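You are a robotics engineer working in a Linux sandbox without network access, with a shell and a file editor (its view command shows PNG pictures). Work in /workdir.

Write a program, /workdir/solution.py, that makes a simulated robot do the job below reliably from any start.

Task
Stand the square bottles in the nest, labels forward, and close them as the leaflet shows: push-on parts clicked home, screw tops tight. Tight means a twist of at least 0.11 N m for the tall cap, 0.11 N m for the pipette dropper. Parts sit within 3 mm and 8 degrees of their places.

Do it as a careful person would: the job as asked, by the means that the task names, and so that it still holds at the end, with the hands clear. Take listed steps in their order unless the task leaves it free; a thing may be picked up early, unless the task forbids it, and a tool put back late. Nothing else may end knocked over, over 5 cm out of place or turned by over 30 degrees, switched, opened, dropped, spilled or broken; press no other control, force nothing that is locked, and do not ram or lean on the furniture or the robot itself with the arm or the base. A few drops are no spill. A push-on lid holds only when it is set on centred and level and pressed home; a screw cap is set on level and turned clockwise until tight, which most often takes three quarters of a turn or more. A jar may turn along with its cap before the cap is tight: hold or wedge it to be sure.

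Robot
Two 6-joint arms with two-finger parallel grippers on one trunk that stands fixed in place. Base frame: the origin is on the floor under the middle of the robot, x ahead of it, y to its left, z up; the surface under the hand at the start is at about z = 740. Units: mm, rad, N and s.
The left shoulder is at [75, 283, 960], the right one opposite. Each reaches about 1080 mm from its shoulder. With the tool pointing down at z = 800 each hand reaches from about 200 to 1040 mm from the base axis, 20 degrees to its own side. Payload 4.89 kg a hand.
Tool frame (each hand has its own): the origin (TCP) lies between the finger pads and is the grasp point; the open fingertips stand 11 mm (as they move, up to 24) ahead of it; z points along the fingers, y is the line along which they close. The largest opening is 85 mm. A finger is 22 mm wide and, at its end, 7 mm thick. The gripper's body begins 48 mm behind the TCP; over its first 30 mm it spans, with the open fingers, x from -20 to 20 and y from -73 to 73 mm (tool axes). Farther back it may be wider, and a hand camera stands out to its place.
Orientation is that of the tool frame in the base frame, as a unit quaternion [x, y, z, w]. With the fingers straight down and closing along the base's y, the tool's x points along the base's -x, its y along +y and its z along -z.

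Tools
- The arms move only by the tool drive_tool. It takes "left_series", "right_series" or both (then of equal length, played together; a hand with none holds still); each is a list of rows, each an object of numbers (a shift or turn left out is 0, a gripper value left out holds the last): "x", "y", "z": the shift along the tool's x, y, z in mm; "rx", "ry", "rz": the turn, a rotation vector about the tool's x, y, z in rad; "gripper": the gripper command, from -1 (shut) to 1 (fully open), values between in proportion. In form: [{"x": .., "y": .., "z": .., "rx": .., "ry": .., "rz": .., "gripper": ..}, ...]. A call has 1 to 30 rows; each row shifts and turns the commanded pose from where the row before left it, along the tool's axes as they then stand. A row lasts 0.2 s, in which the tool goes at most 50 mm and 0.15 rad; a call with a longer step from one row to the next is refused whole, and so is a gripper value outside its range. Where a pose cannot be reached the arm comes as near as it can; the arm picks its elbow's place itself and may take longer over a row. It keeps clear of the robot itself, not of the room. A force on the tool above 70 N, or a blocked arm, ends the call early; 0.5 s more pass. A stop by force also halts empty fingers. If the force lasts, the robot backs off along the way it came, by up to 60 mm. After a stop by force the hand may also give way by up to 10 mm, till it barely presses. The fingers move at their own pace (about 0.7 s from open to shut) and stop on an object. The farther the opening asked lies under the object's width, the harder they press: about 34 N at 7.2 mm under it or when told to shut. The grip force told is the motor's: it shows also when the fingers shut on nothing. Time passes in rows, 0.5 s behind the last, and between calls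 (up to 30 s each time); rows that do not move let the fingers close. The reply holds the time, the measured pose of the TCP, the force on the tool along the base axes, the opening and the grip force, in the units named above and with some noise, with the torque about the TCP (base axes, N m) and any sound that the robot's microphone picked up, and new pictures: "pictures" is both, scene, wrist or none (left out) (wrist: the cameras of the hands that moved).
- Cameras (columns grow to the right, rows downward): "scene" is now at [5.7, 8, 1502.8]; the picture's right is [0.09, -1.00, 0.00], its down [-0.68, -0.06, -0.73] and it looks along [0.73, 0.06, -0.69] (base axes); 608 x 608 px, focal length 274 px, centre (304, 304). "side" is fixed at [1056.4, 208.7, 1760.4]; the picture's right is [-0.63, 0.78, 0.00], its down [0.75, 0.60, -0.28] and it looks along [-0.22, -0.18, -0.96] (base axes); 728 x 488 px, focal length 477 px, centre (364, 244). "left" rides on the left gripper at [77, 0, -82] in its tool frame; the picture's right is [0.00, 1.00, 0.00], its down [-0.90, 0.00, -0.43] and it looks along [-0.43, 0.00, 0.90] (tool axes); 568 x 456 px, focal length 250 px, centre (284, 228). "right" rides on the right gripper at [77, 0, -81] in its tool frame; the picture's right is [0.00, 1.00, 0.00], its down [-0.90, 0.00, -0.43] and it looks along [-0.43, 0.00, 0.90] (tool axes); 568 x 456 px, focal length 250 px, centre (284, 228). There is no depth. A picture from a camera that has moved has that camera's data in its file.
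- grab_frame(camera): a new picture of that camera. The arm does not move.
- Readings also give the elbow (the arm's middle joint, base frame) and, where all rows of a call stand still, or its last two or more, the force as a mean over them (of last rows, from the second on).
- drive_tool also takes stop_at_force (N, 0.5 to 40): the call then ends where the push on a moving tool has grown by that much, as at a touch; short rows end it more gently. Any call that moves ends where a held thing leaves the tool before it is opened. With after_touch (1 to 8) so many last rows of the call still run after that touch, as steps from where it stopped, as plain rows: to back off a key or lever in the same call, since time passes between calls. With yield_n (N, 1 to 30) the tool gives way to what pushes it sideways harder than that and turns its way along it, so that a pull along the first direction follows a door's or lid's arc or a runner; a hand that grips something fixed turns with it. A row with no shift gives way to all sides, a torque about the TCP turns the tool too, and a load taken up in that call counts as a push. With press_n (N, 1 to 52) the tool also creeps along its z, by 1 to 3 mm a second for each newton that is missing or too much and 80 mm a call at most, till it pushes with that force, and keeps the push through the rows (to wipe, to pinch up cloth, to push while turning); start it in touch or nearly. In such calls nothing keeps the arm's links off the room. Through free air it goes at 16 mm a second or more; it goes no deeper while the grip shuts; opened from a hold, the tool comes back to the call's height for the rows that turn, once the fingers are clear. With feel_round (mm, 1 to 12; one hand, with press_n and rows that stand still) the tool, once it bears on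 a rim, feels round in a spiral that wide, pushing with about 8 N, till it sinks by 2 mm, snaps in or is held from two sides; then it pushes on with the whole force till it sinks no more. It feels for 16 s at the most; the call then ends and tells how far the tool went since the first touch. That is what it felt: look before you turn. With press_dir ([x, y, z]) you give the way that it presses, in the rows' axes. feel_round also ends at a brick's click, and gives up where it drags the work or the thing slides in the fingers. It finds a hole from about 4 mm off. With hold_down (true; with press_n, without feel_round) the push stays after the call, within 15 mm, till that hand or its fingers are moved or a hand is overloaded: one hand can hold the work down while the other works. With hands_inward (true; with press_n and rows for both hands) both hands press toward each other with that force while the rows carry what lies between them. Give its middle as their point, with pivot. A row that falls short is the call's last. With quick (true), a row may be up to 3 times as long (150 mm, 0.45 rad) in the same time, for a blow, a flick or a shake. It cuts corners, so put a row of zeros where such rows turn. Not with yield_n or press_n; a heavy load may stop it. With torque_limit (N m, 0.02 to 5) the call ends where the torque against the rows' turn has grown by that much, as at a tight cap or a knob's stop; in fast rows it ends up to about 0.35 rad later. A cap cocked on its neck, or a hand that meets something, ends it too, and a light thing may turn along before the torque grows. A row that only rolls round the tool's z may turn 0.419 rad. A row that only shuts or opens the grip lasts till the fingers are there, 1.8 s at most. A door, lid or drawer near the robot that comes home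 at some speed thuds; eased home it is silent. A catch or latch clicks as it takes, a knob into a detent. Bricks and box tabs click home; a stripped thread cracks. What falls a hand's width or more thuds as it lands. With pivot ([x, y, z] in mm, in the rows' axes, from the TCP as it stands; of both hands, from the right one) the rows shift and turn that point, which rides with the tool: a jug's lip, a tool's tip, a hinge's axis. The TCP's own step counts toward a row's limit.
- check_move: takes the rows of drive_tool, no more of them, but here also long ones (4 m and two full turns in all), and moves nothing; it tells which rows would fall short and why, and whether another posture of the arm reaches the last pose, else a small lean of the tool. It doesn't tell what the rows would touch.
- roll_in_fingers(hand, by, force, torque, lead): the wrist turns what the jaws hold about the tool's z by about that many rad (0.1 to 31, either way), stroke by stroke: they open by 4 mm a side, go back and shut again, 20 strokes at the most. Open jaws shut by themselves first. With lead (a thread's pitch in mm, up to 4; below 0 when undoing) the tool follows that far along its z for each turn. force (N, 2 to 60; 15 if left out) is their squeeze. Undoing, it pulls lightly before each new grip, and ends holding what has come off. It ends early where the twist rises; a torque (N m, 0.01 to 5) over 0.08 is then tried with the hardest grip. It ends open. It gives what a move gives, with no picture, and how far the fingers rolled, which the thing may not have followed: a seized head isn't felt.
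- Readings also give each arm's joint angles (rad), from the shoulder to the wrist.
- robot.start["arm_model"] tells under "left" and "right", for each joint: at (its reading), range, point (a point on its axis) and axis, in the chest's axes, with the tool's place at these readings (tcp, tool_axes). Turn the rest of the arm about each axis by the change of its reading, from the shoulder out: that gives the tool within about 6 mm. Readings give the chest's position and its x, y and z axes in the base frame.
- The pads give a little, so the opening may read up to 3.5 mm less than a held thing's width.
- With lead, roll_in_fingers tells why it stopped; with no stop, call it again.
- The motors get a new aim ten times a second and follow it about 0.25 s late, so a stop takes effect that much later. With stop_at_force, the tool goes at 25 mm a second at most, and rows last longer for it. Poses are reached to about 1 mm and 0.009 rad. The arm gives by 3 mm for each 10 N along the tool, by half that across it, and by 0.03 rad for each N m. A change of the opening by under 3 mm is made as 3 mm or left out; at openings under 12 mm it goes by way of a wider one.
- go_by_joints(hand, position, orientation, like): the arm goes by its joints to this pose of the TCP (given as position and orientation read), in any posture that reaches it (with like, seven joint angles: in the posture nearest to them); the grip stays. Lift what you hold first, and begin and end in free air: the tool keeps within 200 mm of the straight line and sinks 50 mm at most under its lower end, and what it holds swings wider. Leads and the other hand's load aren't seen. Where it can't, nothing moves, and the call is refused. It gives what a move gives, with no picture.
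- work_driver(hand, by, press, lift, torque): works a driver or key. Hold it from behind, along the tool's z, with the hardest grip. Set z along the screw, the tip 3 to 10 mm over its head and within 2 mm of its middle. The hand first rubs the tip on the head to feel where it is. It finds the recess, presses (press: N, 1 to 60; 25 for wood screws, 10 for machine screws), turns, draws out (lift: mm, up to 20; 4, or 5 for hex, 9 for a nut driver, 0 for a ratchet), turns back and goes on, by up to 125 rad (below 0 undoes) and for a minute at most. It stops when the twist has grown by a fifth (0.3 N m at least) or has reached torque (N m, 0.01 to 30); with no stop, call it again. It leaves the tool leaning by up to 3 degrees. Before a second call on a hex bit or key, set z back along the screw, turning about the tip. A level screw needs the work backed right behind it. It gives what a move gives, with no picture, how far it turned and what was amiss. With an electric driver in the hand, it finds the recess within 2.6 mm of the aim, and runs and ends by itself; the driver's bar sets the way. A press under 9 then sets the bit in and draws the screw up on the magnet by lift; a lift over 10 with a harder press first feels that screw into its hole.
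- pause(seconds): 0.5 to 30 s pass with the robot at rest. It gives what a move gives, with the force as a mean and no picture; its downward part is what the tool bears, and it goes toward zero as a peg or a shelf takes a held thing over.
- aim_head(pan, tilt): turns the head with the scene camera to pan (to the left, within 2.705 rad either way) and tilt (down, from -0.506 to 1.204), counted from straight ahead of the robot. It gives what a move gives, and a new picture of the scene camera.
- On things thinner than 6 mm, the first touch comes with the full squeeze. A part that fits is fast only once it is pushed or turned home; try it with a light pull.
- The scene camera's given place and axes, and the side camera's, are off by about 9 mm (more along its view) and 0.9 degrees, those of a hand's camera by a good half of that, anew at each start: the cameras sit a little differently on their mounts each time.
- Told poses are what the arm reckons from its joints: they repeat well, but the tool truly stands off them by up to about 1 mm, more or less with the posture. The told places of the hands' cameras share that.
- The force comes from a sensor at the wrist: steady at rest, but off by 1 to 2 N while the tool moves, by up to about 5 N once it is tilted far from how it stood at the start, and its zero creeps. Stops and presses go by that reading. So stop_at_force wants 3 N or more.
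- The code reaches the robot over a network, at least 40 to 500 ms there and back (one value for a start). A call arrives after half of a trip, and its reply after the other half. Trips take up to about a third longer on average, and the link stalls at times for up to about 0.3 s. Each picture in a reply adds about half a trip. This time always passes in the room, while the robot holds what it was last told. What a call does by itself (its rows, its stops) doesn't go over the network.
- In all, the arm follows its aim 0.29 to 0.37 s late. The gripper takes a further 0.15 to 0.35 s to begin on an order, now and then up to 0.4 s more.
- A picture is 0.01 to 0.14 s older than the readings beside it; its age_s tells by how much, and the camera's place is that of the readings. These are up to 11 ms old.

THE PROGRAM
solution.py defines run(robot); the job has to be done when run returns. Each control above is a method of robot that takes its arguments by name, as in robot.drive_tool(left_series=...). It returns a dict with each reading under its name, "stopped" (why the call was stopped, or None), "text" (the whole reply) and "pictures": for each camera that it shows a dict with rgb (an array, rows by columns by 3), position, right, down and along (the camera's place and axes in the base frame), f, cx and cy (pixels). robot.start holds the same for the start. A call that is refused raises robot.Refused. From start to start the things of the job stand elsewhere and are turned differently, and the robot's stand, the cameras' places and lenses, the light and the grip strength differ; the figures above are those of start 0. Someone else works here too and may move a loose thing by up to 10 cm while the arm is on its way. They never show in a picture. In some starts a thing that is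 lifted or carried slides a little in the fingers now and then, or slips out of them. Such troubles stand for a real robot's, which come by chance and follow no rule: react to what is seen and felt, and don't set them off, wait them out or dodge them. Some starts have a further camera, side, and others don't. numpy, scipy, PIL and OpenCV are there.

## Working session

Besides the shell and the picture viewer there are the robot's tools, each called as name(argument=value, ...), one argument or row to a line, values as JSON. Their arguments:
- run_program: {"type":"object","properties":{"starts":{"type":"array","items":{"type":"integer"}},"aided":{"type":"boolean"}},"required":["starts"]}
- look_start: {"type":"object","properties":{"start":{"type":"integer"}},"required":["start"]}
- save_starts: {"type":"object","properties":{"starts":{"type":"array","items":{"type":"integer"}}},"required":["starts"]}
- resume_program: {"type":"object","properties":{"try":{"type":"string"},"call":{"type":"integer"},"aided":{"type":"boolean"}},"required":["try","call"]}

Start 0 reads:
time: 0.0
left_position: [599.4, 345.6, 1047.2]
left_orientation: [0.001, 1.0, 0.0, 0.001]
left_ft_force: [0.0, 0.0, 0.0]
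left_torque: [0.0, 0.0, 0.0]
left_grip_width: 85.2
left_finger_force: 0.0
left_joint angles: [-0.112, 0.11, 0.0, 1.702, 1.812, 1.571, -0.112]
left_elbow: [107.0, 418.1, 1382.2]
right_position: [657.1, -270.8, 1001.4]
right_orientation: [0.0, 1.0, 0.0, 0.0]
right_ft_force: [0.0, 0.0, 0.0]
right_torque: [0.0, 0.0, 0.0]
right_grip_width: 85.2
right_finger_force: 0.1
right_joint angles: [0.026, 0.305, 0.0, 1.581, 1.887, 1.571, 0.026]
right_elbow: [187.9, -410.1, 1364.9]
chest position: [0.1, 0.1, 960.0]
chest axes: [[1.0, -0.0004, 0.0], [0.0004, 1.0, 0.0], [0.0, 0.0, 1.0]]
head pan, tilt: [0.086, 0.754]
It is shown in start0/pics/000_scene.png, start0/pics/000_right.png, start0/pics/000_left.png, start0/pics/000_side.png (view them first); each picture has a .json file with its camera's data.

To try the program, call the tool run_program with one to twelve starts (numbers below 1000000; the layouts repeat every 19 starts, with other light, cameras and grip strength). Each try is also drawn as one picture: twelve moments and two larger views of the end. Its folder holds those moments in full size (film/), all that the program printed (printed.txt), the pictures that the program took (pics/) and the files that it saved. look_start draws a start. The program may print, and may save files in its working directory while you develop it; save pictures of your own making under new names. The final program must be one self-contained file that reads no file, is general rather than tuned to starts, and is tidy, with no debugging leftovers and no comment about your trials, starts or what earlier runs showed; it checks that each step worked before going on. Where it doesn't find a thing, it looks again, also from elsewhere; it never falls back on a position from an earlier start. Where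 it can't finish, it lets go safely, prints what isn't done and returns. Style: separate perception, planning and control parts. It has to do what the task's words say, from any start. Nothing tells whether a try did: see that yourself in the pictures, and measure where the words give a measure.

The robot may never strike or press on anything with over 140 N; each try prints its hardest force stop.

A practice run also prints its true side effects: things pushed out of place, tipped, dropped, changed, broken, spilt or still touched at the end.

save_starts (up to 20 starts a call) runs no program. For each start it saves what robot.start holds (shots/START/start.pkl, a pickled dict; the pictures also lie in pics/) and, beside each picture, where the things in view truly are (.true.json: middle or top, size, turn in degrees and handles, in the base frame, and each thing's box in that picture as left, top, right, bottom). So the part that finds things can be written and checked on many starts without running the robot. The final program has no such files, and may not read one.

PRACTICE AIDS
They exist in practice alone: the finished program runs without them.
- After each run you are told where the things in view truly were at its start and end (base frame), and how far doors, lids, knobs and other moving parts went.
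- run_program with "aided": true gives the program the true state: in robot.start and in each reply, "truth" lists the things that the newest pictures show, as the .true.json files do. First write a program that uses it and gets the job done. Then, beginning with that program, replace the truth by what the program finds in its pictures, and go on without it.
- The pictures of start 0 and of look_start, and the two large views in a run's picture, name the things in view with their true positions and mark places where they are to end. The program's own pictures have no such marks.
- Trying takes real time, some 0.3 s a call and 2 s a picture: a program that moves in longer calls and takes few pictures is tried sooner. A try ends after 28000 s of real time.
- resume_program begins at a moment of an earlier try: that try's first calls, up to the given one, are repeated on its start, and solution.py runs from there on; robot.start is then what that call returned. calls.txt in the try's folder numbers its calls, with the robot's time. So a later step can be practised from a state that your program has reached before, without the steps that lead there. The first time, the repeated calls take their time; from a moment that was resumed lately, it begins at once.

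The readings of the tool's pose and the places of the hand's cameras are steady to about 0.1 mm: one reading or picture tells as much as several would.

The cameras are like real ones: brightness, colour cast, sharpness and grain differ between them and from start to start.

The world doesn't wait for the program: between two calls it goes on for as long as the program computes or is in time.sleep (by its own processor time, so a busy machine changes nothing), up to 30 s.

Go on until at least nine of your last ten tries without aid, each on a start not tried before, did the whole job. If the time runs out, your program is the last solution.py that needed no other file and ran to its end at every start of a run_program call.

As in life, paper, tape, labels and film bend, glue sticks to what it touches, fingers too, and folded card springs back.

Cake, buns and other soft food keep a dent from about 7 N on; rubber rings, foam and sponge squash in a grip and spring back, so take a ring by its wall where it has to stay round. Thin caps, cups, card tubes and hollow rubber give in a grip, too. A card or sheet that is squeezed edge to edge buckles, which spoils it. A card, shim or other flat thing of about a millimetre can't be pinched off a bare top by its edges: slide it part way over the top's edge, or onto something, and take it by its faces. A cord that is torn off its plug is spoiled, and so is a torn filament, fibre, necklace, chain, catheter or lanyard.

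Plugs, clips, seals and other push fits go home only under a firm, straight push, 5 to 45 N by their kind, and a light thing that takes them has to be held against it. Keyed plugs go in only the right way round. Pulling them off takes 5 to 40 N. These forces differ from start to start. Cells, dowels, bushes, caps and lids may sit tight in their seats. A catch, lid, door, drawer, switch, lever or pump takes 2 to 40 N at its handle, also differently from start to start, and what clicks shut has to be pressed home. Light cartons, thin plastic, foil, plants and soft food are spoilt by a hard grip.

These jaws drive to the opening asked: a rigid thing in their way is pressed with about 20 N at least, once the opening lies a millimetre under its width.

```bash
cd /workdir; ls -laR . | head -50; for f in start0/pics/*.json; do echo $f; cat $f; echo; done; nproc; free -g; python3 -V
```

```text
.:
total 16
drwxr-xr-x  4 agent agent 4096 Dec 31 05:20 .
drwxr-xr-x 22 root  root  4096 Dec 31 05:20 ..
drwxr-xr-x  2 agent agent 4096 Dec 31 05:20 pics
drwxr-xr-x  3 agent agent 4096 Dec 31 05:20 start0

./pics:
total 8
drwxr-xr-x 2 agent agent 4096 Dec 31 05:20 .
drwxr-xr-x 4 agent agent 4096 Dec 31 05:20 ..

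./start0:
total 12
drwxr-xr-x 3 agent agent 4096 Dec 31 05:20 .
drwxr-xr-x 4 agent agent 4096 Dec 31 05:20 ..
drwxr-xr-x 2 agent agent 4096 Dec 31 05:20 pics

./start0/pics:
total 1736
drwxr-xr-x 2 agent agent   4096 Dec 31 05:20 .
drwxr-xr-x 3 agent agent   4096 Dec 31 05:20 ..
-rw-r--r-- 1 agent agent    192 Jan  1  1970 000_left.json
-rw-r--r-- 1 agent agent 341561 Jan  1  1970 000_left.png
-rw-r--r-- 1 agent agent    195 Jan  1  1970 000_right.json
-rw-r--r-- 1 agent agent 369539 Jan  1  1970 000_right.png
-rw-r--r-- 1 agent agent    191 Jan  1  1970 000_scene.json
-rw-r--r-- 1 agent agent 509787 Jan  1  1970 000_scene.png
-rw-r--r-- 1 agent agent    195 Jan  1  1970 000_side.json
-rw-r--r-- 1 agent agent 522100 Jan  1  1970 000_side.png
start0/pics/000_left.json
{"position": [522.6, 345.2, 1128.7], "right": [-0.0013, 1.0, 0.0002], "down": [0.9025, 0.001, 0.4307], "along": [0.4307, 0.0008, -0.9025], "f": 250.5, "cx": 284.0, "cy": 228.0, "age_s": 0.055}
start0/pics/000_right.json
{"position": [579.5, -269.6, 1082.3], "right": [-0.0012, 1.0, -0.0003], "down": [0.9028, 0.0011, 0.4303], "along": [0.4303, 0.0002, -0.9028], "f": 250.5, "cx": 284.0, "cy": 228.0, "age_s": 0.039}
start0/pics/000_scene.json
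{"position": [5.7, 8.0, 1502.8], "right": [0.0857, -0.9963, 0.0], "down": [-0.6825, -0.0587, -0.7285], "along": [0.7258, 0.0624, -0.685], "f": 273.8, "cx": 304.0, "cy": 304.0, "age_s": 0.038}
start0/pics/000_side.json
{"position": [1056.4, 208.7, 1760.4], "right": [-0.6283, 0.778, 0.0], "down": [0.7461, 0.6026, -0.2831], "along": [-0.2203, -0.1779, -0.9591], "f": 476.9, "cx": 364.0, "cy": 244.0, "age_s": 0.11}
2
               total        used        free      shared  buff/cache   available
Mem:               3           0           3           0           0           3
Swap:              0           0           0
Python 3.13.15
```

View /workdir/start0/pics/000_scene.png

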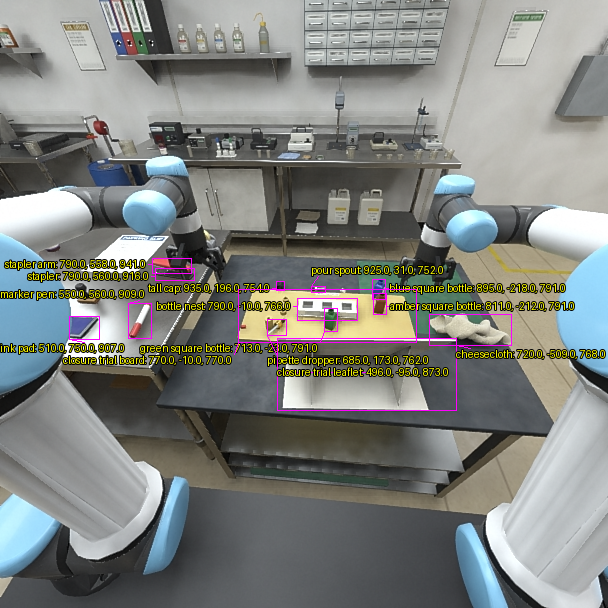

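View /workdir/start0/pics/000_right.png

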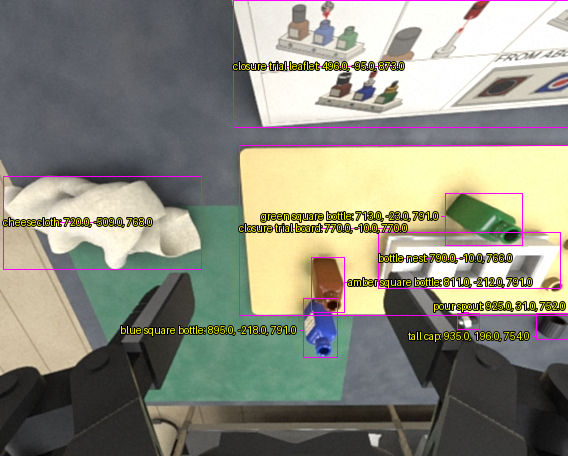

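View /workdir/start0/pics/000_left.png

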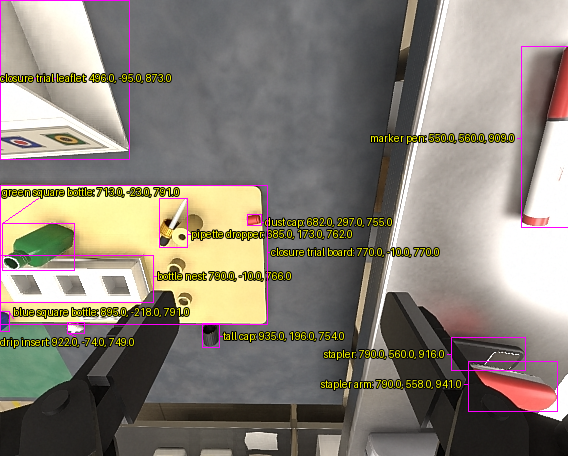

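View /workdir/start0/pics/000_side.png

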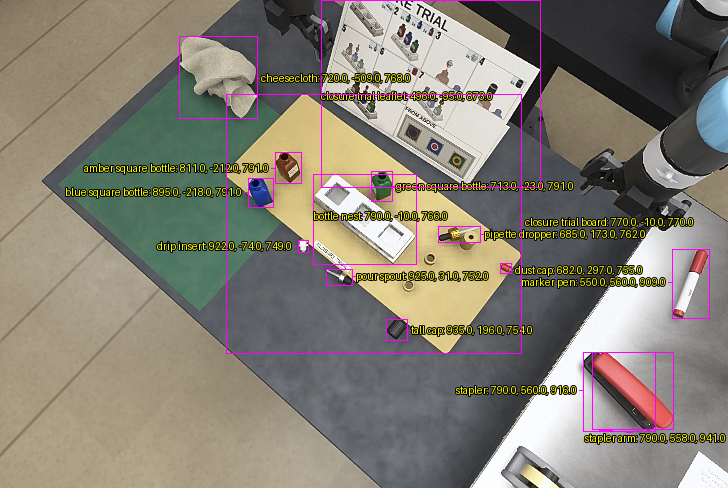

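save_starts(
  starts=[0,1,2,3,4,5,6,7,8,9,10,11,12,13,14,15,16,17,18,19],
)

```text
shots/0: start.pkl, pics/000_scene.true.json, pics/000_right.true.json, pics/000_left.true.json, pics/000_side.true.json
shots/1: start.pkl, pics/000_scene.true.json, pics/000_right.true.json, pics/000_left.true.json, pics/000_side.true.json
shots/2: start.pkl, pics/000_scene.true.json, pics/000_right.true.json, pics/000_left.true.json, pics/000_side.true.json
shots/3: start.pkl, pics/000_scene.true.json, pics/000_right.true.json, pics/000_left.true.json, pics/000_side.true.json
shots/4: start.pkl, pics/000_scene.true.json, pics/000_right.true.json, pics/000_left.true.json, pics/000_side.true.json
shots/5: start.pkl, pics/000_scene.true.json, pics/000_right.true.json, pics/000_left.true.json, pics/000_side.true.json
shots/6: start.pkl, pics/000_scene.true.json, pics/000_right.true.json, pics/000_left.true.json, pics/000_side.true.json
shots/7: start.pkl, pics/000_scene.true.json, pics/000_right.true.json, pics/000_left.true.json, pics/000_side.true.json
shots/8: start.pkl, pics/000_scene.true.json, pics/000_right.true.json, pics/000_left.true.json, pics/000_side.true.json
shots/9: start.pkl, pics/000_scene.true.json, pics/000_right.true.json, pics/000_left.true.json, pics/000_side.true.json
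shots/10: start.pkl, pics/000_scene.true.json, pics/000_right.true.json, pics/000_left.true.json, pics/000_side.true.json
shots/11: start.pkl, pics/000_scene.true.json, pics/000_right.true.json, pics/000_left.true.json, pics/000_side.true.json
shots/12: start.pkl, pics/000_scene.true.json, pics/000_right.true.json, pics/000_left.true.json, pics/000_side.true.json
shots/13: start.pkl, pics/000_scene.true.json, pics/000_right.true.json, pics/000_left.true.json, pics/000_side.true.json
shots/14: start.pkl, pics/000_scene.true.json, pics/000_right.true.json, pics/000_left.true.json, pics/000_side.true.json
shots/15: start.pkl, pics/000_scene.true.json, pics/000_right.true.json, pics/000_left.true.json, pics/000_side.true.json
shots/16: start.pkl, pics/000_scene.true.json, pics/000_right.true.json, pics/000_left.true.json, pics/000_side.true.json
shots/17: start.pkl, pics/000_scene.true.json, pics/000_right.true.json, pics/000_left.true.json, pics/000_side.true.json
shots/18: start.pkl, pics/000_scene.true.json, pics/000_right.true.json, pics/000_left.true.json, pics/000_side.true.json
shots/19: start.pkl, pics/000_scene.true.json, pics/000_right.true.json, pics/000_left.true.json, pics/000_side.true.json
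```

look_start(
  start=1,
)

```text
time: 0.0
left_position: [571.7, 266.4, 1079.0]
left_orientation: [0.0, 1.0, 0.0, 0.001]
left_ft_force: [0.0, 0.0, 0.0]
left_torque: [0.0, 0.0, 0.0]
left_grip_width: 85.3
left_finger_force: 0.0
left_joint angles: [0.038, 0.07, 0.0, 1.662, 1.733, 1.571, 0.037]
left_elbow: [89.9, 411.9, 1384.0]
right_position: [546.7, -240.1, 1001.1]
right_orientation: [0.0, 1.0, 0.0, -0.001]
right_ft_force: [0.0, 0.0, 0.0]
right_torque: [0.0, 0.0, 0.0]
right_grip_width: 85.3
right_finger_force: 0.1
right_joint angles: [0.093, 0.084, 0.0, 1.852, 1.934, 1.571, 0.093]
right_elbow: [94.8, -410.0, 1382.9]
chest position: [0.0, -0.1, 960.0]
chest axes: [[1.0, -0.0004, 0.0], [0.0004, 1.0, 0.0], [0.0, 0.0, 1.0]]
head pan, tilt: [0.021, 0.77]
pictures: runs/002_start1/pics/000_scene.png, runs/002_start1/pics/000_right.png, runs/002_start1/pics/000_left.png, runs/002_start1/pics/000_side.png
```

```bash
cd /workdir; ls shots/0/pics; cat shots/0/pics/000_side.true.json; echo; python3 -c "
import pickle
d=pickle.load(open('shots/0/start.pkl','rb'))
for k,v in d.items():
    if k!='pictures': print(k,v)
for k,v in d['pictures'].items(): print(k,{a:(b if a!='rgb' else b.shape) for a,b in v.items()})
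"; pip list 2>/dev/null; which gcc g++ cc clang
```

```text
000_left.json
000_left.png
000_left.true.json
000_right.json
000_right.png
000_right.true.json
000_scene.json
000_scene.png
000_scene.true.json
000_side.json
000_side.png
000_side.true.json
{"time_s": 0.0, "things": [{"name": "amber square bottle", "centre": [811.0, -212.0, 791.0], "size": [37.0, 37.0, 86.0], "yaw": 176.0, "tilt": 0, "foot_top_z": [748.0, 834.0], "box": [275, 152, 301, 183]}, {"name": "blue square bottle", "centre": [895.0, -218.0, 791.0], "size": [37.0, 37.0, 86.0], "yaw": -27.0, "tilt": 0, "foot_top_z": [748.0, 834.0], "box": [248, 178, 273, 207]}, {"name": "green square bottle", "centre": [713.0, -23.0, 791.0], "size": [37.0, 37.0, 86.0], "yaw": 64.0, "tilt": 0, "foot_top_z": [748.0, 834.0], "box": [371, 171, 392, 201]}, {"name": "drip insert", "centre": [922.0, -74.0, 749.0], "size": [21.0, 21.0, 26.0], "yaw": -24.0, "tilt": 115, "foot_top_z": [730.0, 768.0], "box": [298, 240, 308, 252]}, {"name": "tall cap", "centre": [935.0, 196.0, 754.0], "size": [29.0, 29.0, 33.0], "yaw": 90.0, "tilt": 90, "foot_top_z": [733.0, 775.0], "box": [386, 319, 407, 340]}, {"name": "pour spout", "centre": [925.0, 31.0, 752.0], "size": [25.0, 25.0, 60.0], "yaw": -76.0, "tilt": 90, "foot_top_z": [740.0, 765.0], "box": [326, 269, 352, 285]}, {"name": "dust cap", "centre": [682.0, 297.0, 755.0], "size": [15.0, 15.0, 19.0], "yaw": 11.0, "tilt": 90, "foot_top_z": [746.0, 764.0], "box": [500, 263, 511, 273]}, {"name": "pipette dropper", "centre": [685.0, 173.0, 762.0], "size": [29.0, 29.0, 95.0], "yaw": 56.0, "tilt": 90, "foot_top_z": [744.0, 780.0], "box": [438, 226, 480, 242]}, {"name": "marker pen", "centre": [550.0, 560.0, 909.0], "size": [135.0, 20.0, 18.0], "yaw": -170.0, "tilt": 0, "foot_top_z": [900.0, 918.0],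 "box": [672, 249, 709, 318]}, {"name": "closure trial leaflet", "centre": [496.0, -95.0, 873.0], "size": [420.0, 193.0, 265.0], "yaw": 94.0, "tilt": 0, "foot_top_z": [740.0, 1005.0], "box": [321, 0, 540, 187]}, {"name": "stapler arm", "centre": [790.0, 558.0, 941.0], "handles": [[797.0, 599.0, 956.0]], "moves": "turns", "axis": [-0.98, 0.17, 0.0], "pivot": [780.0, 502.0, 924.0], "now": -0.0, "shut_open": [0.0, 9.0], "box": [592, 352, 673, 429]}, {"name": "stapler", "centre": [790.0, 560.0, 916.0], "size": [150.0, 38.0, 32.0], "yaw": -100.0, "tilt": 0, "foot_top_z": [900.0, 932.0], "box": [583, 352, 655, 431]}, {"name": "cheesecloth", "centre": [720.0, -509.0, 768.0], "corners": [[680.0, -658.0, 741.0], [764.0, -619.0, 744.0], [777.0, -401.0, 744.0], [668.0, -450.0, 766.0]], "top_z": 815.0, "own_corners": [[736.0, -491.0, 749.0], [777.0, -401.0, 744.0], [744.0, -574.0, 770.0], [680.0, -658.0, 741.0]], "lies_open": 0.21, "box": [179, 36, 257, 118]}, {"name": "bottle nest", "centre": [790.0, -10.0, 766.0], "size": [230.0, 80.0, 36.0], "yaw": 90.0, "tilt": 0, "foot_top_z": [748.0, 784.0], "box": [313, 174, 416, 264]}, {"name": "closure trial board", "centre": [770.0, -10.0, 770.0], "size": [640.0, 280.0, 60.0], "yaw": 90.0, "tilt": 0, "foot_top_z": [740.0, 800.0], "box": [226, 94, 521, 353]}, {"name": "ink pad", "centre": [510.0, 750.0, 907.0], "size": [110.0, 80.0, 14.0], "yaw": -90.0, "tilt": 0, "foot_top_z": [900.0, 914.0]}]}
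stopped None
text time: 0.0
left_position: [599.4, 345.6, 1047.2]
left_orientation: [0.001, 1.0, 0.0, 0.001]
left_ft_force: [0.0, 0.0, 0.0]
left_torque: [0.0, 0.0, 0.0]
left_grip_width: 85.2
left_finger_force: 0.0
left_joint angles: [-0.112, 0.11, 0.0, 1.702, 1.812, 1.571, -0.112]
left_elbow: [107.0, 418.1, 1382.2]
right_position: [657.1, -270.8, 1001.4]
right_orientation: [0.0, 1.0, 0.0, 0.0]
right_ft_force: [0.0, 0.0, 0.0]
right_torque: [0.0, 0.0, 0.0]
right_grip_width: 85.2
right_finger_force: 0.1
right_joint angles: [0.026, 0.305, 0.0, 1.581, 1.887, 1.571, 0.026]
right_elbow: [187.9, -410.1, 1364.9]
chest position: [0.1, 0.1, 960.0]
chest axes: [[1.0, -0.0004, 0.0], [0.0004, 1.0, 0.0], [0.0, 0.0, 1.0]]
head pan, tilt: [0.086, 0.754]
time 0.0
left_position [599.4, 345.6, 1047.2]
left_orientation [0.001, 1.0, 0.0, 0.001]
left_ft_force [0.0, 0.0, 0.0]
left_torque [0.0, 0.0, 0.0]
left_grip_width 85.2
left_finger_force 0.0
left_joint angles [-0.112, 0.11, 0.0, 1.702, 1.812, 1.571, -0.112]
left_elbow [107.0, 418.1, 1382.2]
right_position [657.1, -270.8, 1001.4]
right_orientation [0.0, 1.0, 0.0, 0.0]
right_ft_force [0.0, 0.0, 0.0]
right_torque [0.0, 0.0, 0.0]
right_grip_width 85.2
right_finger_force 0.1
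right_joint angles [0.026, 0.305, 0.0, 1.581, 1.887, 1.571, 0.026]
right_elbow [187.9, -410.1, 1364.9]
chest position [0.1, 0.1, 960.0]
chest axes [[1.0, -0.0004, 0.0], [0.0004, 1.0, 0.0], [0.0, 0.0, 1.0]]
head pan, tilt [0.086, 0.754]
arm_model {'left': {'at': [-0.11188, 0.11013, 0.0, 1.70082, 1.812, 1.57115, -0.1124], 'range': [[-2.96706, 2.96706], [-1.65806, 1.95477], [0.0, 0.0], [0.03491, 2.86234], [-1.15192, 4.76475], [-2.96706, 2.96706], [-3.05433, 3.05433]], 'point': [[60.0, 420.0, 0.0], [75.4, 282.9, 0.0], [75.4, 282.9, 0.0], [107.2, 418.3, 422.4], [485.6, 460.8, 329.1], [499.8, 334.6, 329.1], [599.2, 345.8, 229.2]], 'axis': [[0.0, 0.0, -1.0], [-0.1117, 0.9937, 0.0], [0.0, 0.0, 0.0], [-0.1117, 0.9937, 0.0], [0.1117, -0.9937, 0.0], [0.9937, 0.1117, 0.001], [-0.0009, -0.0004, 1.0]], 'slides': [False, False, False, False, False, False, False], 'tcp': [599.4, 345.8, 87.2], 'tool_axes': [[-1.0, 0.0005, -0.0009], [0.0005, 1.0, 0.0004], [0.0009, 0.0004, -1.0]]}, 'right': {'at': [0.02566, 0.30596, 0.0, 1.58074, 1.88757, 1.57045, 0.02601], 'range': [[-2.96706, 2.96706], [-1.65806, 1.95477], [0.0, 0.0], [0.03491, 2.86234], [-1.15192, 4.76475], [-2.96706, 2.96706], [-3.05433, 3.05433]], 'point': [[60.0, -420.0, 0.0], [56.5, -282.0, 0.0], [56.5, -282.0, 0.0], [187.8, -409.7, 405.3], [560.3, -400.2, 283.4], [557.0, -273.2, 283.4], [657.1, -270.6, 183.5]], 'axis': [[0.0, 0.0, 1.0], [-0.0256, 0.9997, 0.0], [0.0, 0.0, 0.0], [-0.0256, 0.9997, 0.0], [0.0256, -0.9997, 0.0], [-0.9997, -0.0256, -0.0007], [0.0007, 0.0003, -1.0]], 'slides': [False, False, False, False, False, False, False], 'tcp': [657.2, -270.6, 41.4], 'tool_axes': [[-1.0, 0.0004, -0.0007], [0.0004, 1.0, 0.0003], [0.0007, 0.0003, -1.0]]}}
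scene {'position': array([   5.7,    8. , 1502.8]), 'right': array([ 0.0857, -0.9963,  0.    ]), 'down': array([-0.6825, -0.0587, -0.7285]), 'along': array([ 0.7258,  0.0624, -0.685 ]), 'f': 273.8, 'cx': 304.0, 'cy': 304.0, 'age_s': 0.038, 'rgb': (608, 608, 3)}
right {'position': array([ 579.5, -269.6, 1082.3]), 'right': array([-1.2e-03,  1.0e+00, -3.0e-04]), 'down': array([0.9028, 0.0011, 0.4303]), 'along': array([ 4.303e-01,  2.000e-04, -9.028e-01]), 'f': 250.5, 'cx': 284.0, 'cy': 228.0, 'age_s': 0.039, 'rgb': (456, 568, 3)}
left {'position': array([ 522.6,  345.2, 1128.7]), 'right': array([-1.3e-03,  1.0e+00,  2.0e-04]), 'down': array([0.9025, 0.001 , 0.4307]), 'along': array([ 4.307e-01,  8.000e-04, -9.025e-01]), 'f': 250.5, 'cx': 284.0, 'cy': 228.0, 'age_s': 0.055, 'rgb': (456, 568, 3)}
side {'position': array([1056.4,  208.7, 1760.4]), 'right': array([-0.6283,  0.778 ,  0.    ]), 'down': array([ 0.7461,  0.6026, -0.2831]), 'along': array([-0.2203, -0.1779, -0.9591]), 'f': 476.9, 'cx': 364.0, 'cy': 244.0, 'age_s': 0.11, 'rgb': (488, 728, 3)}which: no gcc in (/usr/local/sbin:/usr/local/bin:/usr/sbin:/usr/bin:/sbin:/bin)
which: no g++ in (/usr/local/sbin:/usr/local/bin:/usr/sbin:/usr/bin:/sbin:/bin)
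which: no cc in (/usr/local/sbin:/usr/local/bin:/usr/sbin:/usr/bin:/sbin:/bin)
which: no clang in (/usr/local/sbin:/usr/local/bin:/usr/sbin:/usr/bin:/sbin:/bin)
```

View /workdir/runs/002_start1/pics/000_side.png

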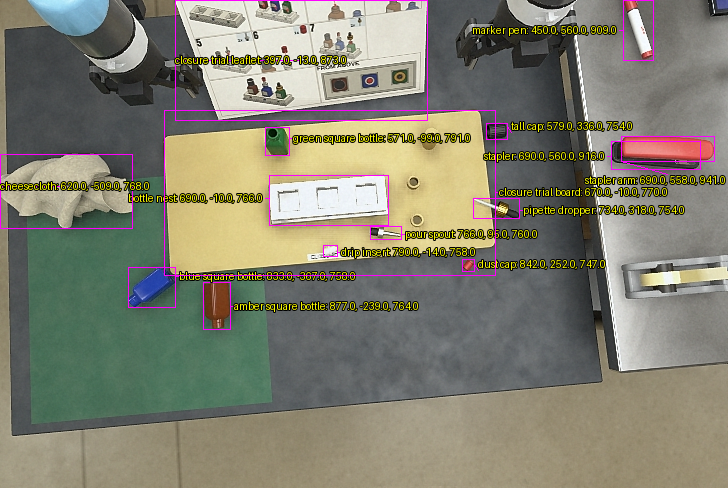

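View /workdir/runs/002_start1/pics/000_scene.png

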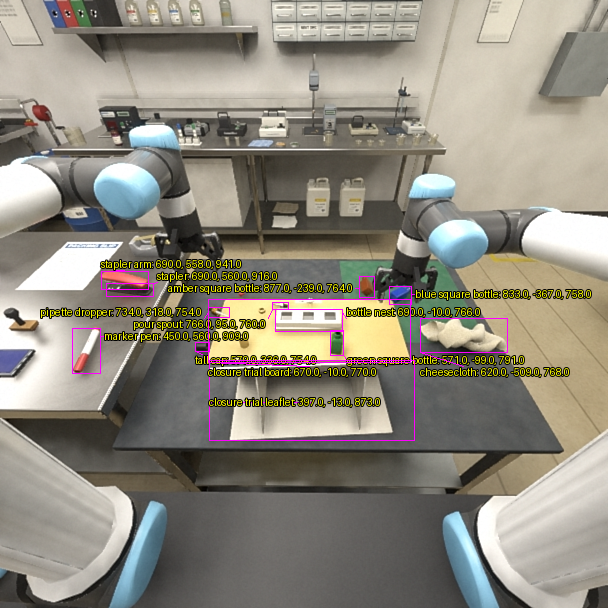

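```bash
cd /workdir; mkdir -p dev; cat > dev/tab.py <<'E'
import json,glob,sys
def truth(s):
    T={}
    for f in glob.glob(f'/workdir/shots/{s}/pics/*.true.json'):
        for t in json.load(open(f))['things']: T[t['name']]=t
    return T
if __name__=='__main__':
  for s in map(int,sys.argv[1:]):
    T=truth(s); print('---',s)
    for n in sorted(T):
        t=T[n]
        if any(k in n for k in ['bottle','cap','spout','insert','dropper','trial']):
            print(' ',n[:22].ljust(22),[int(a) for a in t['centre']],[int(a) for a in t.get('size')] if s<3 or 'leaf' in n and 0 else '',int(t.get('yaw')),t.get('tilt'))
    print('   other:',[(n,[int(a) for a in T[n]['centre']]) for n in T if not any(k in n for k in ['bottle','cap','spout','insert','dropper','trial','arm'])])
E
python3 dev/tab.py $(seq 0 19); python3 -c "
import numpy,scipy,cv2,PIL;print(numpy.__version__,scipy.__version__,cv2.__version__,PIL.__version__)
import pkgutil;print([m.name for m in pkgutil.iter_modules() if 'site-packages' in str(m.module_finder)])"; lscpu | head -30
```

```text
--- 0
  amber square bottle    [811, -212, 791] [37, 37, 86] 176 0
  blue square bottle     [895, -218, 791] [37, 37, 86] -27 0
  bottle nest            [790, -10, 766] [230, 80, 36] 90 0
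  closure trial board    [770, -10, 770] [640, 280, 60] 90 0
  closure trial leaflet  [496, -95, 873] [420, 193, 265] 94 0
  drip insert            [922, -74, 749] [21, 21, 26] -24 115
  dust cap               [682, 297, 755] [15, 15, 19] 11 90
  green square bottle    [713, -23, 791] [37, 37, 86] 64 0
  pipette dropper        [685, 173, 762] [29, 29, 95] 56 90
  pour spout             [925, 31, 752] [25, 25, 60] -76 90
  tall cap               [935, 196, 754] [29, 29, 33] 90 90
   other: [('marker pen', [550, 560, 909]), ('stapler', [790, 560, 916]), ('cheesecloth', [720, -509, 768]), ('ink pad', [510, 750, 907])]
--- 1
  amber square bottle    [877, -239, 764] [37, 37, 86] 90 90
  blue square bottle     [833, -367, 758] [37, 37, 86] 34 90
  bottle nest            [690, -10, 766] [230, 80, 36] 90 0
  closure trial board    [670, -10, 770] [640, 280, 60] 90 0
  closure trial leaflet  [397, -13, 873] [420, 193, 265] 93 0
  drip insert            [790, -14, 758] [21, 21, 26] -71 90
  dust cap               [842, 252, 747] [15, 15, 19] 49 88
  green square bottle    [571, -99, 791] [37, 37, 86] -7 0
  pipette dropper        [734, 318, 754] [29, 29, 95] 154 90
  pour spout             [766, 95, 760] [25, 25, 60] 2 90
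  tall cap               [579, 336, 754] [29, 29, 33] -178 90
   other: [('stapler', [690, 560, 916]), ('marker pen', [450, 560, 909]), ('cheesecloth', [620, -509, 768])]
--- 2
  amber square bottle    [776, -263, 791] [37, 37, 86] 122 0
  blue square bottle     [851, -94, 791] [37, 37, 86] 118 0
  bottle nest            [740, 40, 766] [230, 80, 36] 90 0
  closure trial board    [720, 40, 770] [640, 280, 60] 90 0
  closure trial leaflet  [452, 80, 873] [420, 193, 265] 94 0
  drip insert            [834, 144, 758] [21, 21, 26] 167 90
  dust cap               [812, 280, 755] [15, 15, 19] 155 90
  green square bottle    [653, 32, 791] [37, 37, 86] -9 0
  pipette dropper        [628, 325, 763] [29, 29, 95] -62 90
  pour spout             [872, 54, 752] [25, 25, 60] 154 90
  tall cap               [748, 340, 764] [29, 29, 33] -25 0
   other: [('stapler', [740, 610, 916]), ('marker pen', [500, 610, 909]), ('tape dispenser', [950, 600, 936])]
--- 3
  amber square bottle    [879, -193, 791]  20 0
  blue square bottle     [814, -157, 791]  -147 0
  bottle nest            [790, 40, 766]  90 0
  closure trial board    [770, 40, 770]  90 0
  closure trial leaflet  [499, -4, 873]  90 0
  drip insert            [924, -9, 749]  -178 115
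  dust cap               [652, 213, 755]  165 90
  green square bottle    [676, -18, 791]  91 0
  pipette dropper        [628, 306, 763]  49 90
  pour spout             [940, 46, 752]  -88 90
  tall cap               [816, 264, 764]  -130 0
   other: [('marker pen', [550, 610, 909]), ('stapler', [790, 610, 916])]
--- 4
  amber square bottle    [849, -263, 791]  -112 0
  blue square bottle     [762, -230, 791]  -156 0
  bottle nest            [740, -10, 766]  90 0
  closure trial board    [720, -10, 770]  90 0
  closure trial leaflet  [443, -36, 873]  89 0
  drip insert            [892, 110, 750]  -141 90
  dust cap               [697, 219, 755]  -24 88
  green square bottle    [644, -239, 791]  95 0
  pipette dropper        [580, 266, 762]  -20 90
  pour spout             [784, 139, 761]  -100 90
  tall cap               [853, 279, 764]  86 0
   other: [('cheesecloth', [670, -509, 768]), ('marker pen', [500, 560, 909])]
--- 5
  amber square bottle    [803, -333, 758]  -75 90
  blue square bottle     [660, -349, 760]  111 88
  bottle nest            [690, 40, 766]  90 0
  closure trial board    [670, 40, 770]  90 0
  closure trial leaflet  [402, 100, 873]  89 0
  drip insert            [833, 46, 750]  -9 90
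  dust cap               [510, 208, 747]  -180 90
  green square bottle    [556, 91, 791]  -34 0
  pipette dropper        [584, 330, 763]  33 90
  pour spout             [800, 144, 760]  154 90
  tall cap               [713, 359, 764]  44 0
   other: [('cheesecloth', [620, -459, 767]), ('stapler', [690, 610, 916]), ('marker pen', [450, 610, 909]), ('tape dispenser', [900, 600, 936])]
--- 6
  amber square bottle    [844, -358, 791]  -61 0
  blue square bottle     [838, -271, 791]  28 0
  bottle nest            [740, -60, 766]  90 0
  closure trial board    [720, -60, 770]  90 0
  closure trial leaflet  [446, -25, 873]  91 0
  drip insert            [889, -102, 750]  43 90
  dust cap               [846, 247, 755]  79 90
  green square bottle    [618, -117, 791]  26 0
  pipette dropper        [658, 246, 763]  -109 90
  pour spout             [823, -110, 760]  120 90
  tall cap               [833, 203, 764]  46 0
   other: [('marker pen', [500, 510, 909]), ('stapler', [740, 510, 916])]
--- 7
  amber square bottle    [718, -176, 791]  5 0
  blue square bottle     [797, -194, 791]  -97 0
  bottle nest            [690, -10, 766]  90 0
  closure trial board    [670, -10, 770]  90 0
  closure trial leaflet  [812, 241, 835]  170 91
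  drip insert            [848, 42, 751]  25 70
  dust cap               [520, 246, 748]  -87 90
  green square bottle    [595, -219, 791]  -8 0
  pour spout             [829, 93, 752]  -113 90
  tall cap               [679, 271, 764]  -69 0
   other: [('stapler', [690, 560, 916]), ('tape dispenser', [900, 550, 936]), ('marker pen', [450, 560, 909]), ('cheesecloth', [620, -509, 768]), ('PACKED stamp', [530, 780, 935])]
--- 8
  amber square bottle    [902, -337, 758]  99 90
  blue square bottle     [782, -257, 791]  -54 0
  bottle nest            [840, 40, 766]  90 0
  closure trial board    [820, 40, 770]  90 0
  closure trial leaflet  [548, -10, 873]  91 0
  drip insert            [952, 32, 758]  43 90
  dust cap               [765, 230, 755]  50 90
  green square bottle    [708, -162, 791]  171 0
  pipette dropper        [807, 351, 763]  -2 90
  pour spout             [951, 111, 760]  126 90
  tall cap               [683, 201, 764]  154 0
   other: [('cheesecloth', [770, -459, 768]), ('marker pen', [600, 610, 909])]
--- 9
  amber square bottle    [859, -278, 791]  -82 0
  blue square bottle     [847, -432, 758]  113 90
  bottle nest            [740, -60, 766]  90 0
  closure trial board    [720, -60, 770]  90 0
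  closure trial leaflet  [441, 2, 873]  90 0
  drip insert            [820, 39, 758]  -154 90
  dust cap               [622, 112, 755]  160 90
  green square bottle    [658, -187, 791]  82 0
  pipette dropper        [723, 259, 763]  -23 90
  pour spout             [956, -55, 753]  -8 90
  tall cap               [668, 256, 764]  15 0
   other: [('stapler', [740, 510, 916]), ('marker pen', [500, 510, 909]), ('tape dispenser', [950, 500, 936])]
--- 10
  amber square bottle    [794, -248, 791]  73 0
  blue square bottle     [793, -162, 791]  -104 0
  bottle nest            [690, 40, 766]  90 0
  closure trial board    [670, 40, 770]  90 0
  drip insert            [844, 127, 750]  110 90
  dust cap               [632, 289, 755]  -168 90
  green square bottle    [556, -99, 791]  84 0
  pipette dropper        [672, 368, 755]  87 90
  pour spout             [794, -66, 760]  -79 90
  tall cap               [565, 303, 764]  30 0
   other: [('stapler', [690, 610, 916]), ('cheesecloth', [620, -459, 768]), ('tape dispenser', [900, 600, 936]), ('marker pen', [450, 610, 909])]
--- 11
  amber square bottle    [703, -489, 764]  -180 90
  blue square bottle     [957, -373, 758]  -172 90
  closure trial leaflet  [505, -181, 873]  93 0
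  drip insert            [872, -75, 759]  -148 90
  dust cap               [889, 95, 755]  36 90
  green square bottle    [713, -121, 791]  -85 0
  pipette dropper        [805, 187, 762]  -70 90
  pour spout             [900, -23, 760]  -133 90
  tall cap               [703, 183, 764]  -169 0
   other: [('marker pen', [550, 460, 909]), ('stapler', [790, 460, 916]), ('cheesecloth', [719, -610, 766])]
--- 12
  amber square bottle    [906, -235, 791]  -154 0
  blue square bottle     [980, -331, 758]  157 90
  bottle nest            [790, -60, 766]  90 0
  closure trial board    [770, -60, 770]  90 0
  closure trial leaflet  [506, -51, 873]  87 0
  drip insert            [873, -15, 758]  2 90
  dust cap               [898, 285, 747]  115 88
  green square bottle    [701, -349, 791]  -57 0
  pipette dropper        [877, 124, 763]  72 90
  pour spout             [884, -146, 760]  -72 90
  tall cap               [676, 198, 764]  49 0
   other: [('stapler', [790, 510, 916]), ('cheesecloth', [720, -559, 768]), ('marker pen', [550, 510, 909])]
--- 13
  amber square bottle    [766, -256, 791]  71 0
  blue square bottle     [963, -76, 758]  -65 90
  bottle nest            [790, 40, 766]  90 0
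  closure trial board    [770, 40, 770]  90 0
  closure trial leaflet  [507, 62, 873]  87 0
  drip insert            [903, 2, 758]  113 90
  dust cap               [712, 220, 755]  -49 90
  green square bottle    [756, -152, 791]  164 0
  pipette dropper        [880, 234, 763]  78 90
  pour spout             [889, 186, 760]  -115 90
  tall cap               [755, 359, 764]  170 0
   other: [('stapler', [790, 610, 916]), ('cheesecloth', [720, -459, 768]), ('tape dispenser', [1000, 600, 936])]
--- 14
  amber square bottle    [919, -432, 758]  -171 90
  blue square bottle     [940, -232, 791]  -148 0
  bottle nest            [840, -60, 766]  90 0
  closure trial board    [820, -60, 770]  90 0
  closure trial leaflet  [551, -49, 873]  89 0
  drip insert            [978, -150, 750]  -97 90
  dust cap               [867, 195, 755]  49 90
  green square bottle    [689, -152, 791]  62 0
  pipette dropper        [750, 301, 754]  -69 90
  pour spout             [999, 5, 753]  -31 90
  tall cap               [841, 240, 764]  81 0
   other: [('marker pen', [600, 510, 909])]
--- 15
  amber square bottle    [661, -451, 760]  -114 88
  blue square bottle     [791, -373, 791]  -130 0
  bottle nest            [690, -60, 766]  90 0
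  closure trial board    [670, -60, 770]  90 0
  closure trial leaflet  [797, 211, 820]  -174 97
  green square bottle    [606, -313, 791]  -71 0
  pour spout             [897, -224, 753]  -31 90
  tall cap               [610, 210, 764]  60 0
   other: [('marker pen', [450, 510, 909]), ('stapler', [690, 510, 916]), ('cheesecloth', [619, -559, 767])]
--- 16
  amber square bottle    [758, -275, 791]  -162 0
  blue square bottle     [852, -217, 791]  -30 0
  bottle nest            [740, 40, 766]  90 0
  closure trial board    [720, 40, 770]  90 0
  closure trial leaflet  [459, 44, 873]  90 0
  drip insert            [885, 95, 749]  9 115
  dust cap               [797, 398, 747]  -93 90
  green square bottle    [653, -56, 791]  -40 0
  pipette dropper        [639, 382, 754]  54 90
  pour spout             [872, 191, 752]  -146 90
  tall cap               [717, 337, 764]  -118 0
   other: [('cheesecloth', [670, -459, 768]), ('marker pen', [500, 610, 909]), ('stapler', [740, 610, 916])]
--- 17
  amber square bottle    [919, -183, 758]  -177 90
  blue square bottle     [797, -336, 791]  114 0
  bottle nest            [740, -60, 766]  90 0
  closure trial board    [720, -60, 770]  90 0
  closure trial leaflet  [448, -98, 873]  86 0
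  drip insert            [813, -40, 759]  30 90
  dust cap               [681, 256, 755]  82 88
  green square bottle    [622, 19, 791]  -118 0
  pipette dropper        [578, 235, 754]  110 90
  pour spout             [894, -106, 752]  142 90
  tall cap               [778, 234, 764]  -80 0
   other: [('marker pen', [500, 510, 909]), ('stapler', [740, 510, 916]), ('ink pad', [460, 700, 907]), ('PACKED stamp', [580, 730, 935])]
--- 18
  amber square bottle    [796, -198, 791]  -140 0
  blue square bottle     [785, -91, 791]  -15 0
  bottle nest            [690, 90, 766]  90 0
  closure trial board    [670, 90, 770]  90 0
  closure trial leaflet  [408, -32, 873]  90 0
  drip insert            [769, -3, 758]  36 90
  dust cap               [743, 288, 755]  9 90
  green square bottle    [577, -189, 791]  -112 0
  pipette dropper        [741, 417, 754]  -157 90
  pour spout             [837, 184, 752]  -50 93
  tall cap               [545, 372, 764]  140 0
   other: [('stapler', [690, 660, 916]), ('marker pen', [450, 660, 909]), ('tape dispenser', [900, 650, 936]), ('cheesecloth', [620, -409, 768])]
--- 19
  amber square bottle    [811, -212, 791]  176 0
  blue square bottle     [895, -218, 791]  -27 0
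  bottle nest            [790, -10, 766]  90 0
  closure trial leaflet  [496, -95, 873]  94 0
  drip insert            [922, -74, 749]  -24 115
  dust cap               [682, 297, 755]  11 90
  green square bottle    [713, -23, 791]  64 0
  pipette dropper        [685, 173, 762]  56 90
  pour spout             [925, 31, 752]  -76 90
  tall cap               [935, 196, 754]  90 90
   other: [('stapler', [790, 560, 916]), ('marker pen', [550, 560, 909]), ('tape dispenser', [1000, 550, 936]), ('PACKED stamp', [630, 780, 935]), ('ink pad', [510, 750, 907])]
2.3.5 1.16.1 4.12.0 12.3.0
['OpenGL', 'PIL', 'absl', 'etils', 'fsspec', 'glfw', 'importlib_resources', 'mujoco', 'numpy', 'scipy', 'typing_extensions', 'zipp']bash: lscpu: command not found
```

```bash
cd /workdir; cat > dev/mont.py <<'E'
import sys
from PIL import Image, ImageDraw
def mont(files,out,cols=2,scale=1.0,crop=None,labels=None):
    ims=[]
    for i,f in enumerate(files):
        im=Image.open(f).convert('RGB') if isinstance(f,str) else Image.fromarray(f)
        if crop: im=im.crop(crop)
        im=im.resize((int(im.width*scale),int(im.height*scale)),Image.BICUBIC)
        ImageDraw.Draw(im).text((3,3),labels[i] if labels else (f[-34:] if isinstance(f,str) else str(i)),fill=(255,0,255))
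        ims.append(im)
    w=max(i.width for i in ims);h=max(i.height for i in ims)
    rows=(len(ims)+cols-1)//cols
    M=Image.new('RGB',(w*cols,h*rows))
    for k,im in enumerate(ims): M.paste(im,((k%cols)*w,(k//cols)*h))
    M.save(out)
if __name__=='__main__':
    mont(sys.argv[4:],sys.argv[1],int(sys.argv[2]),float(sys.argv[3]))
E
python3 dev/mont.py pics/m1.png 2 1 shots/{7,15,11,5,9,18}/pics/000_side.png;  python3 dev/mont.py pics/m2.png 3 1 shots/{7,15,11,5,9,18}/pics/000_scene.png
```

```text
(no output)
```

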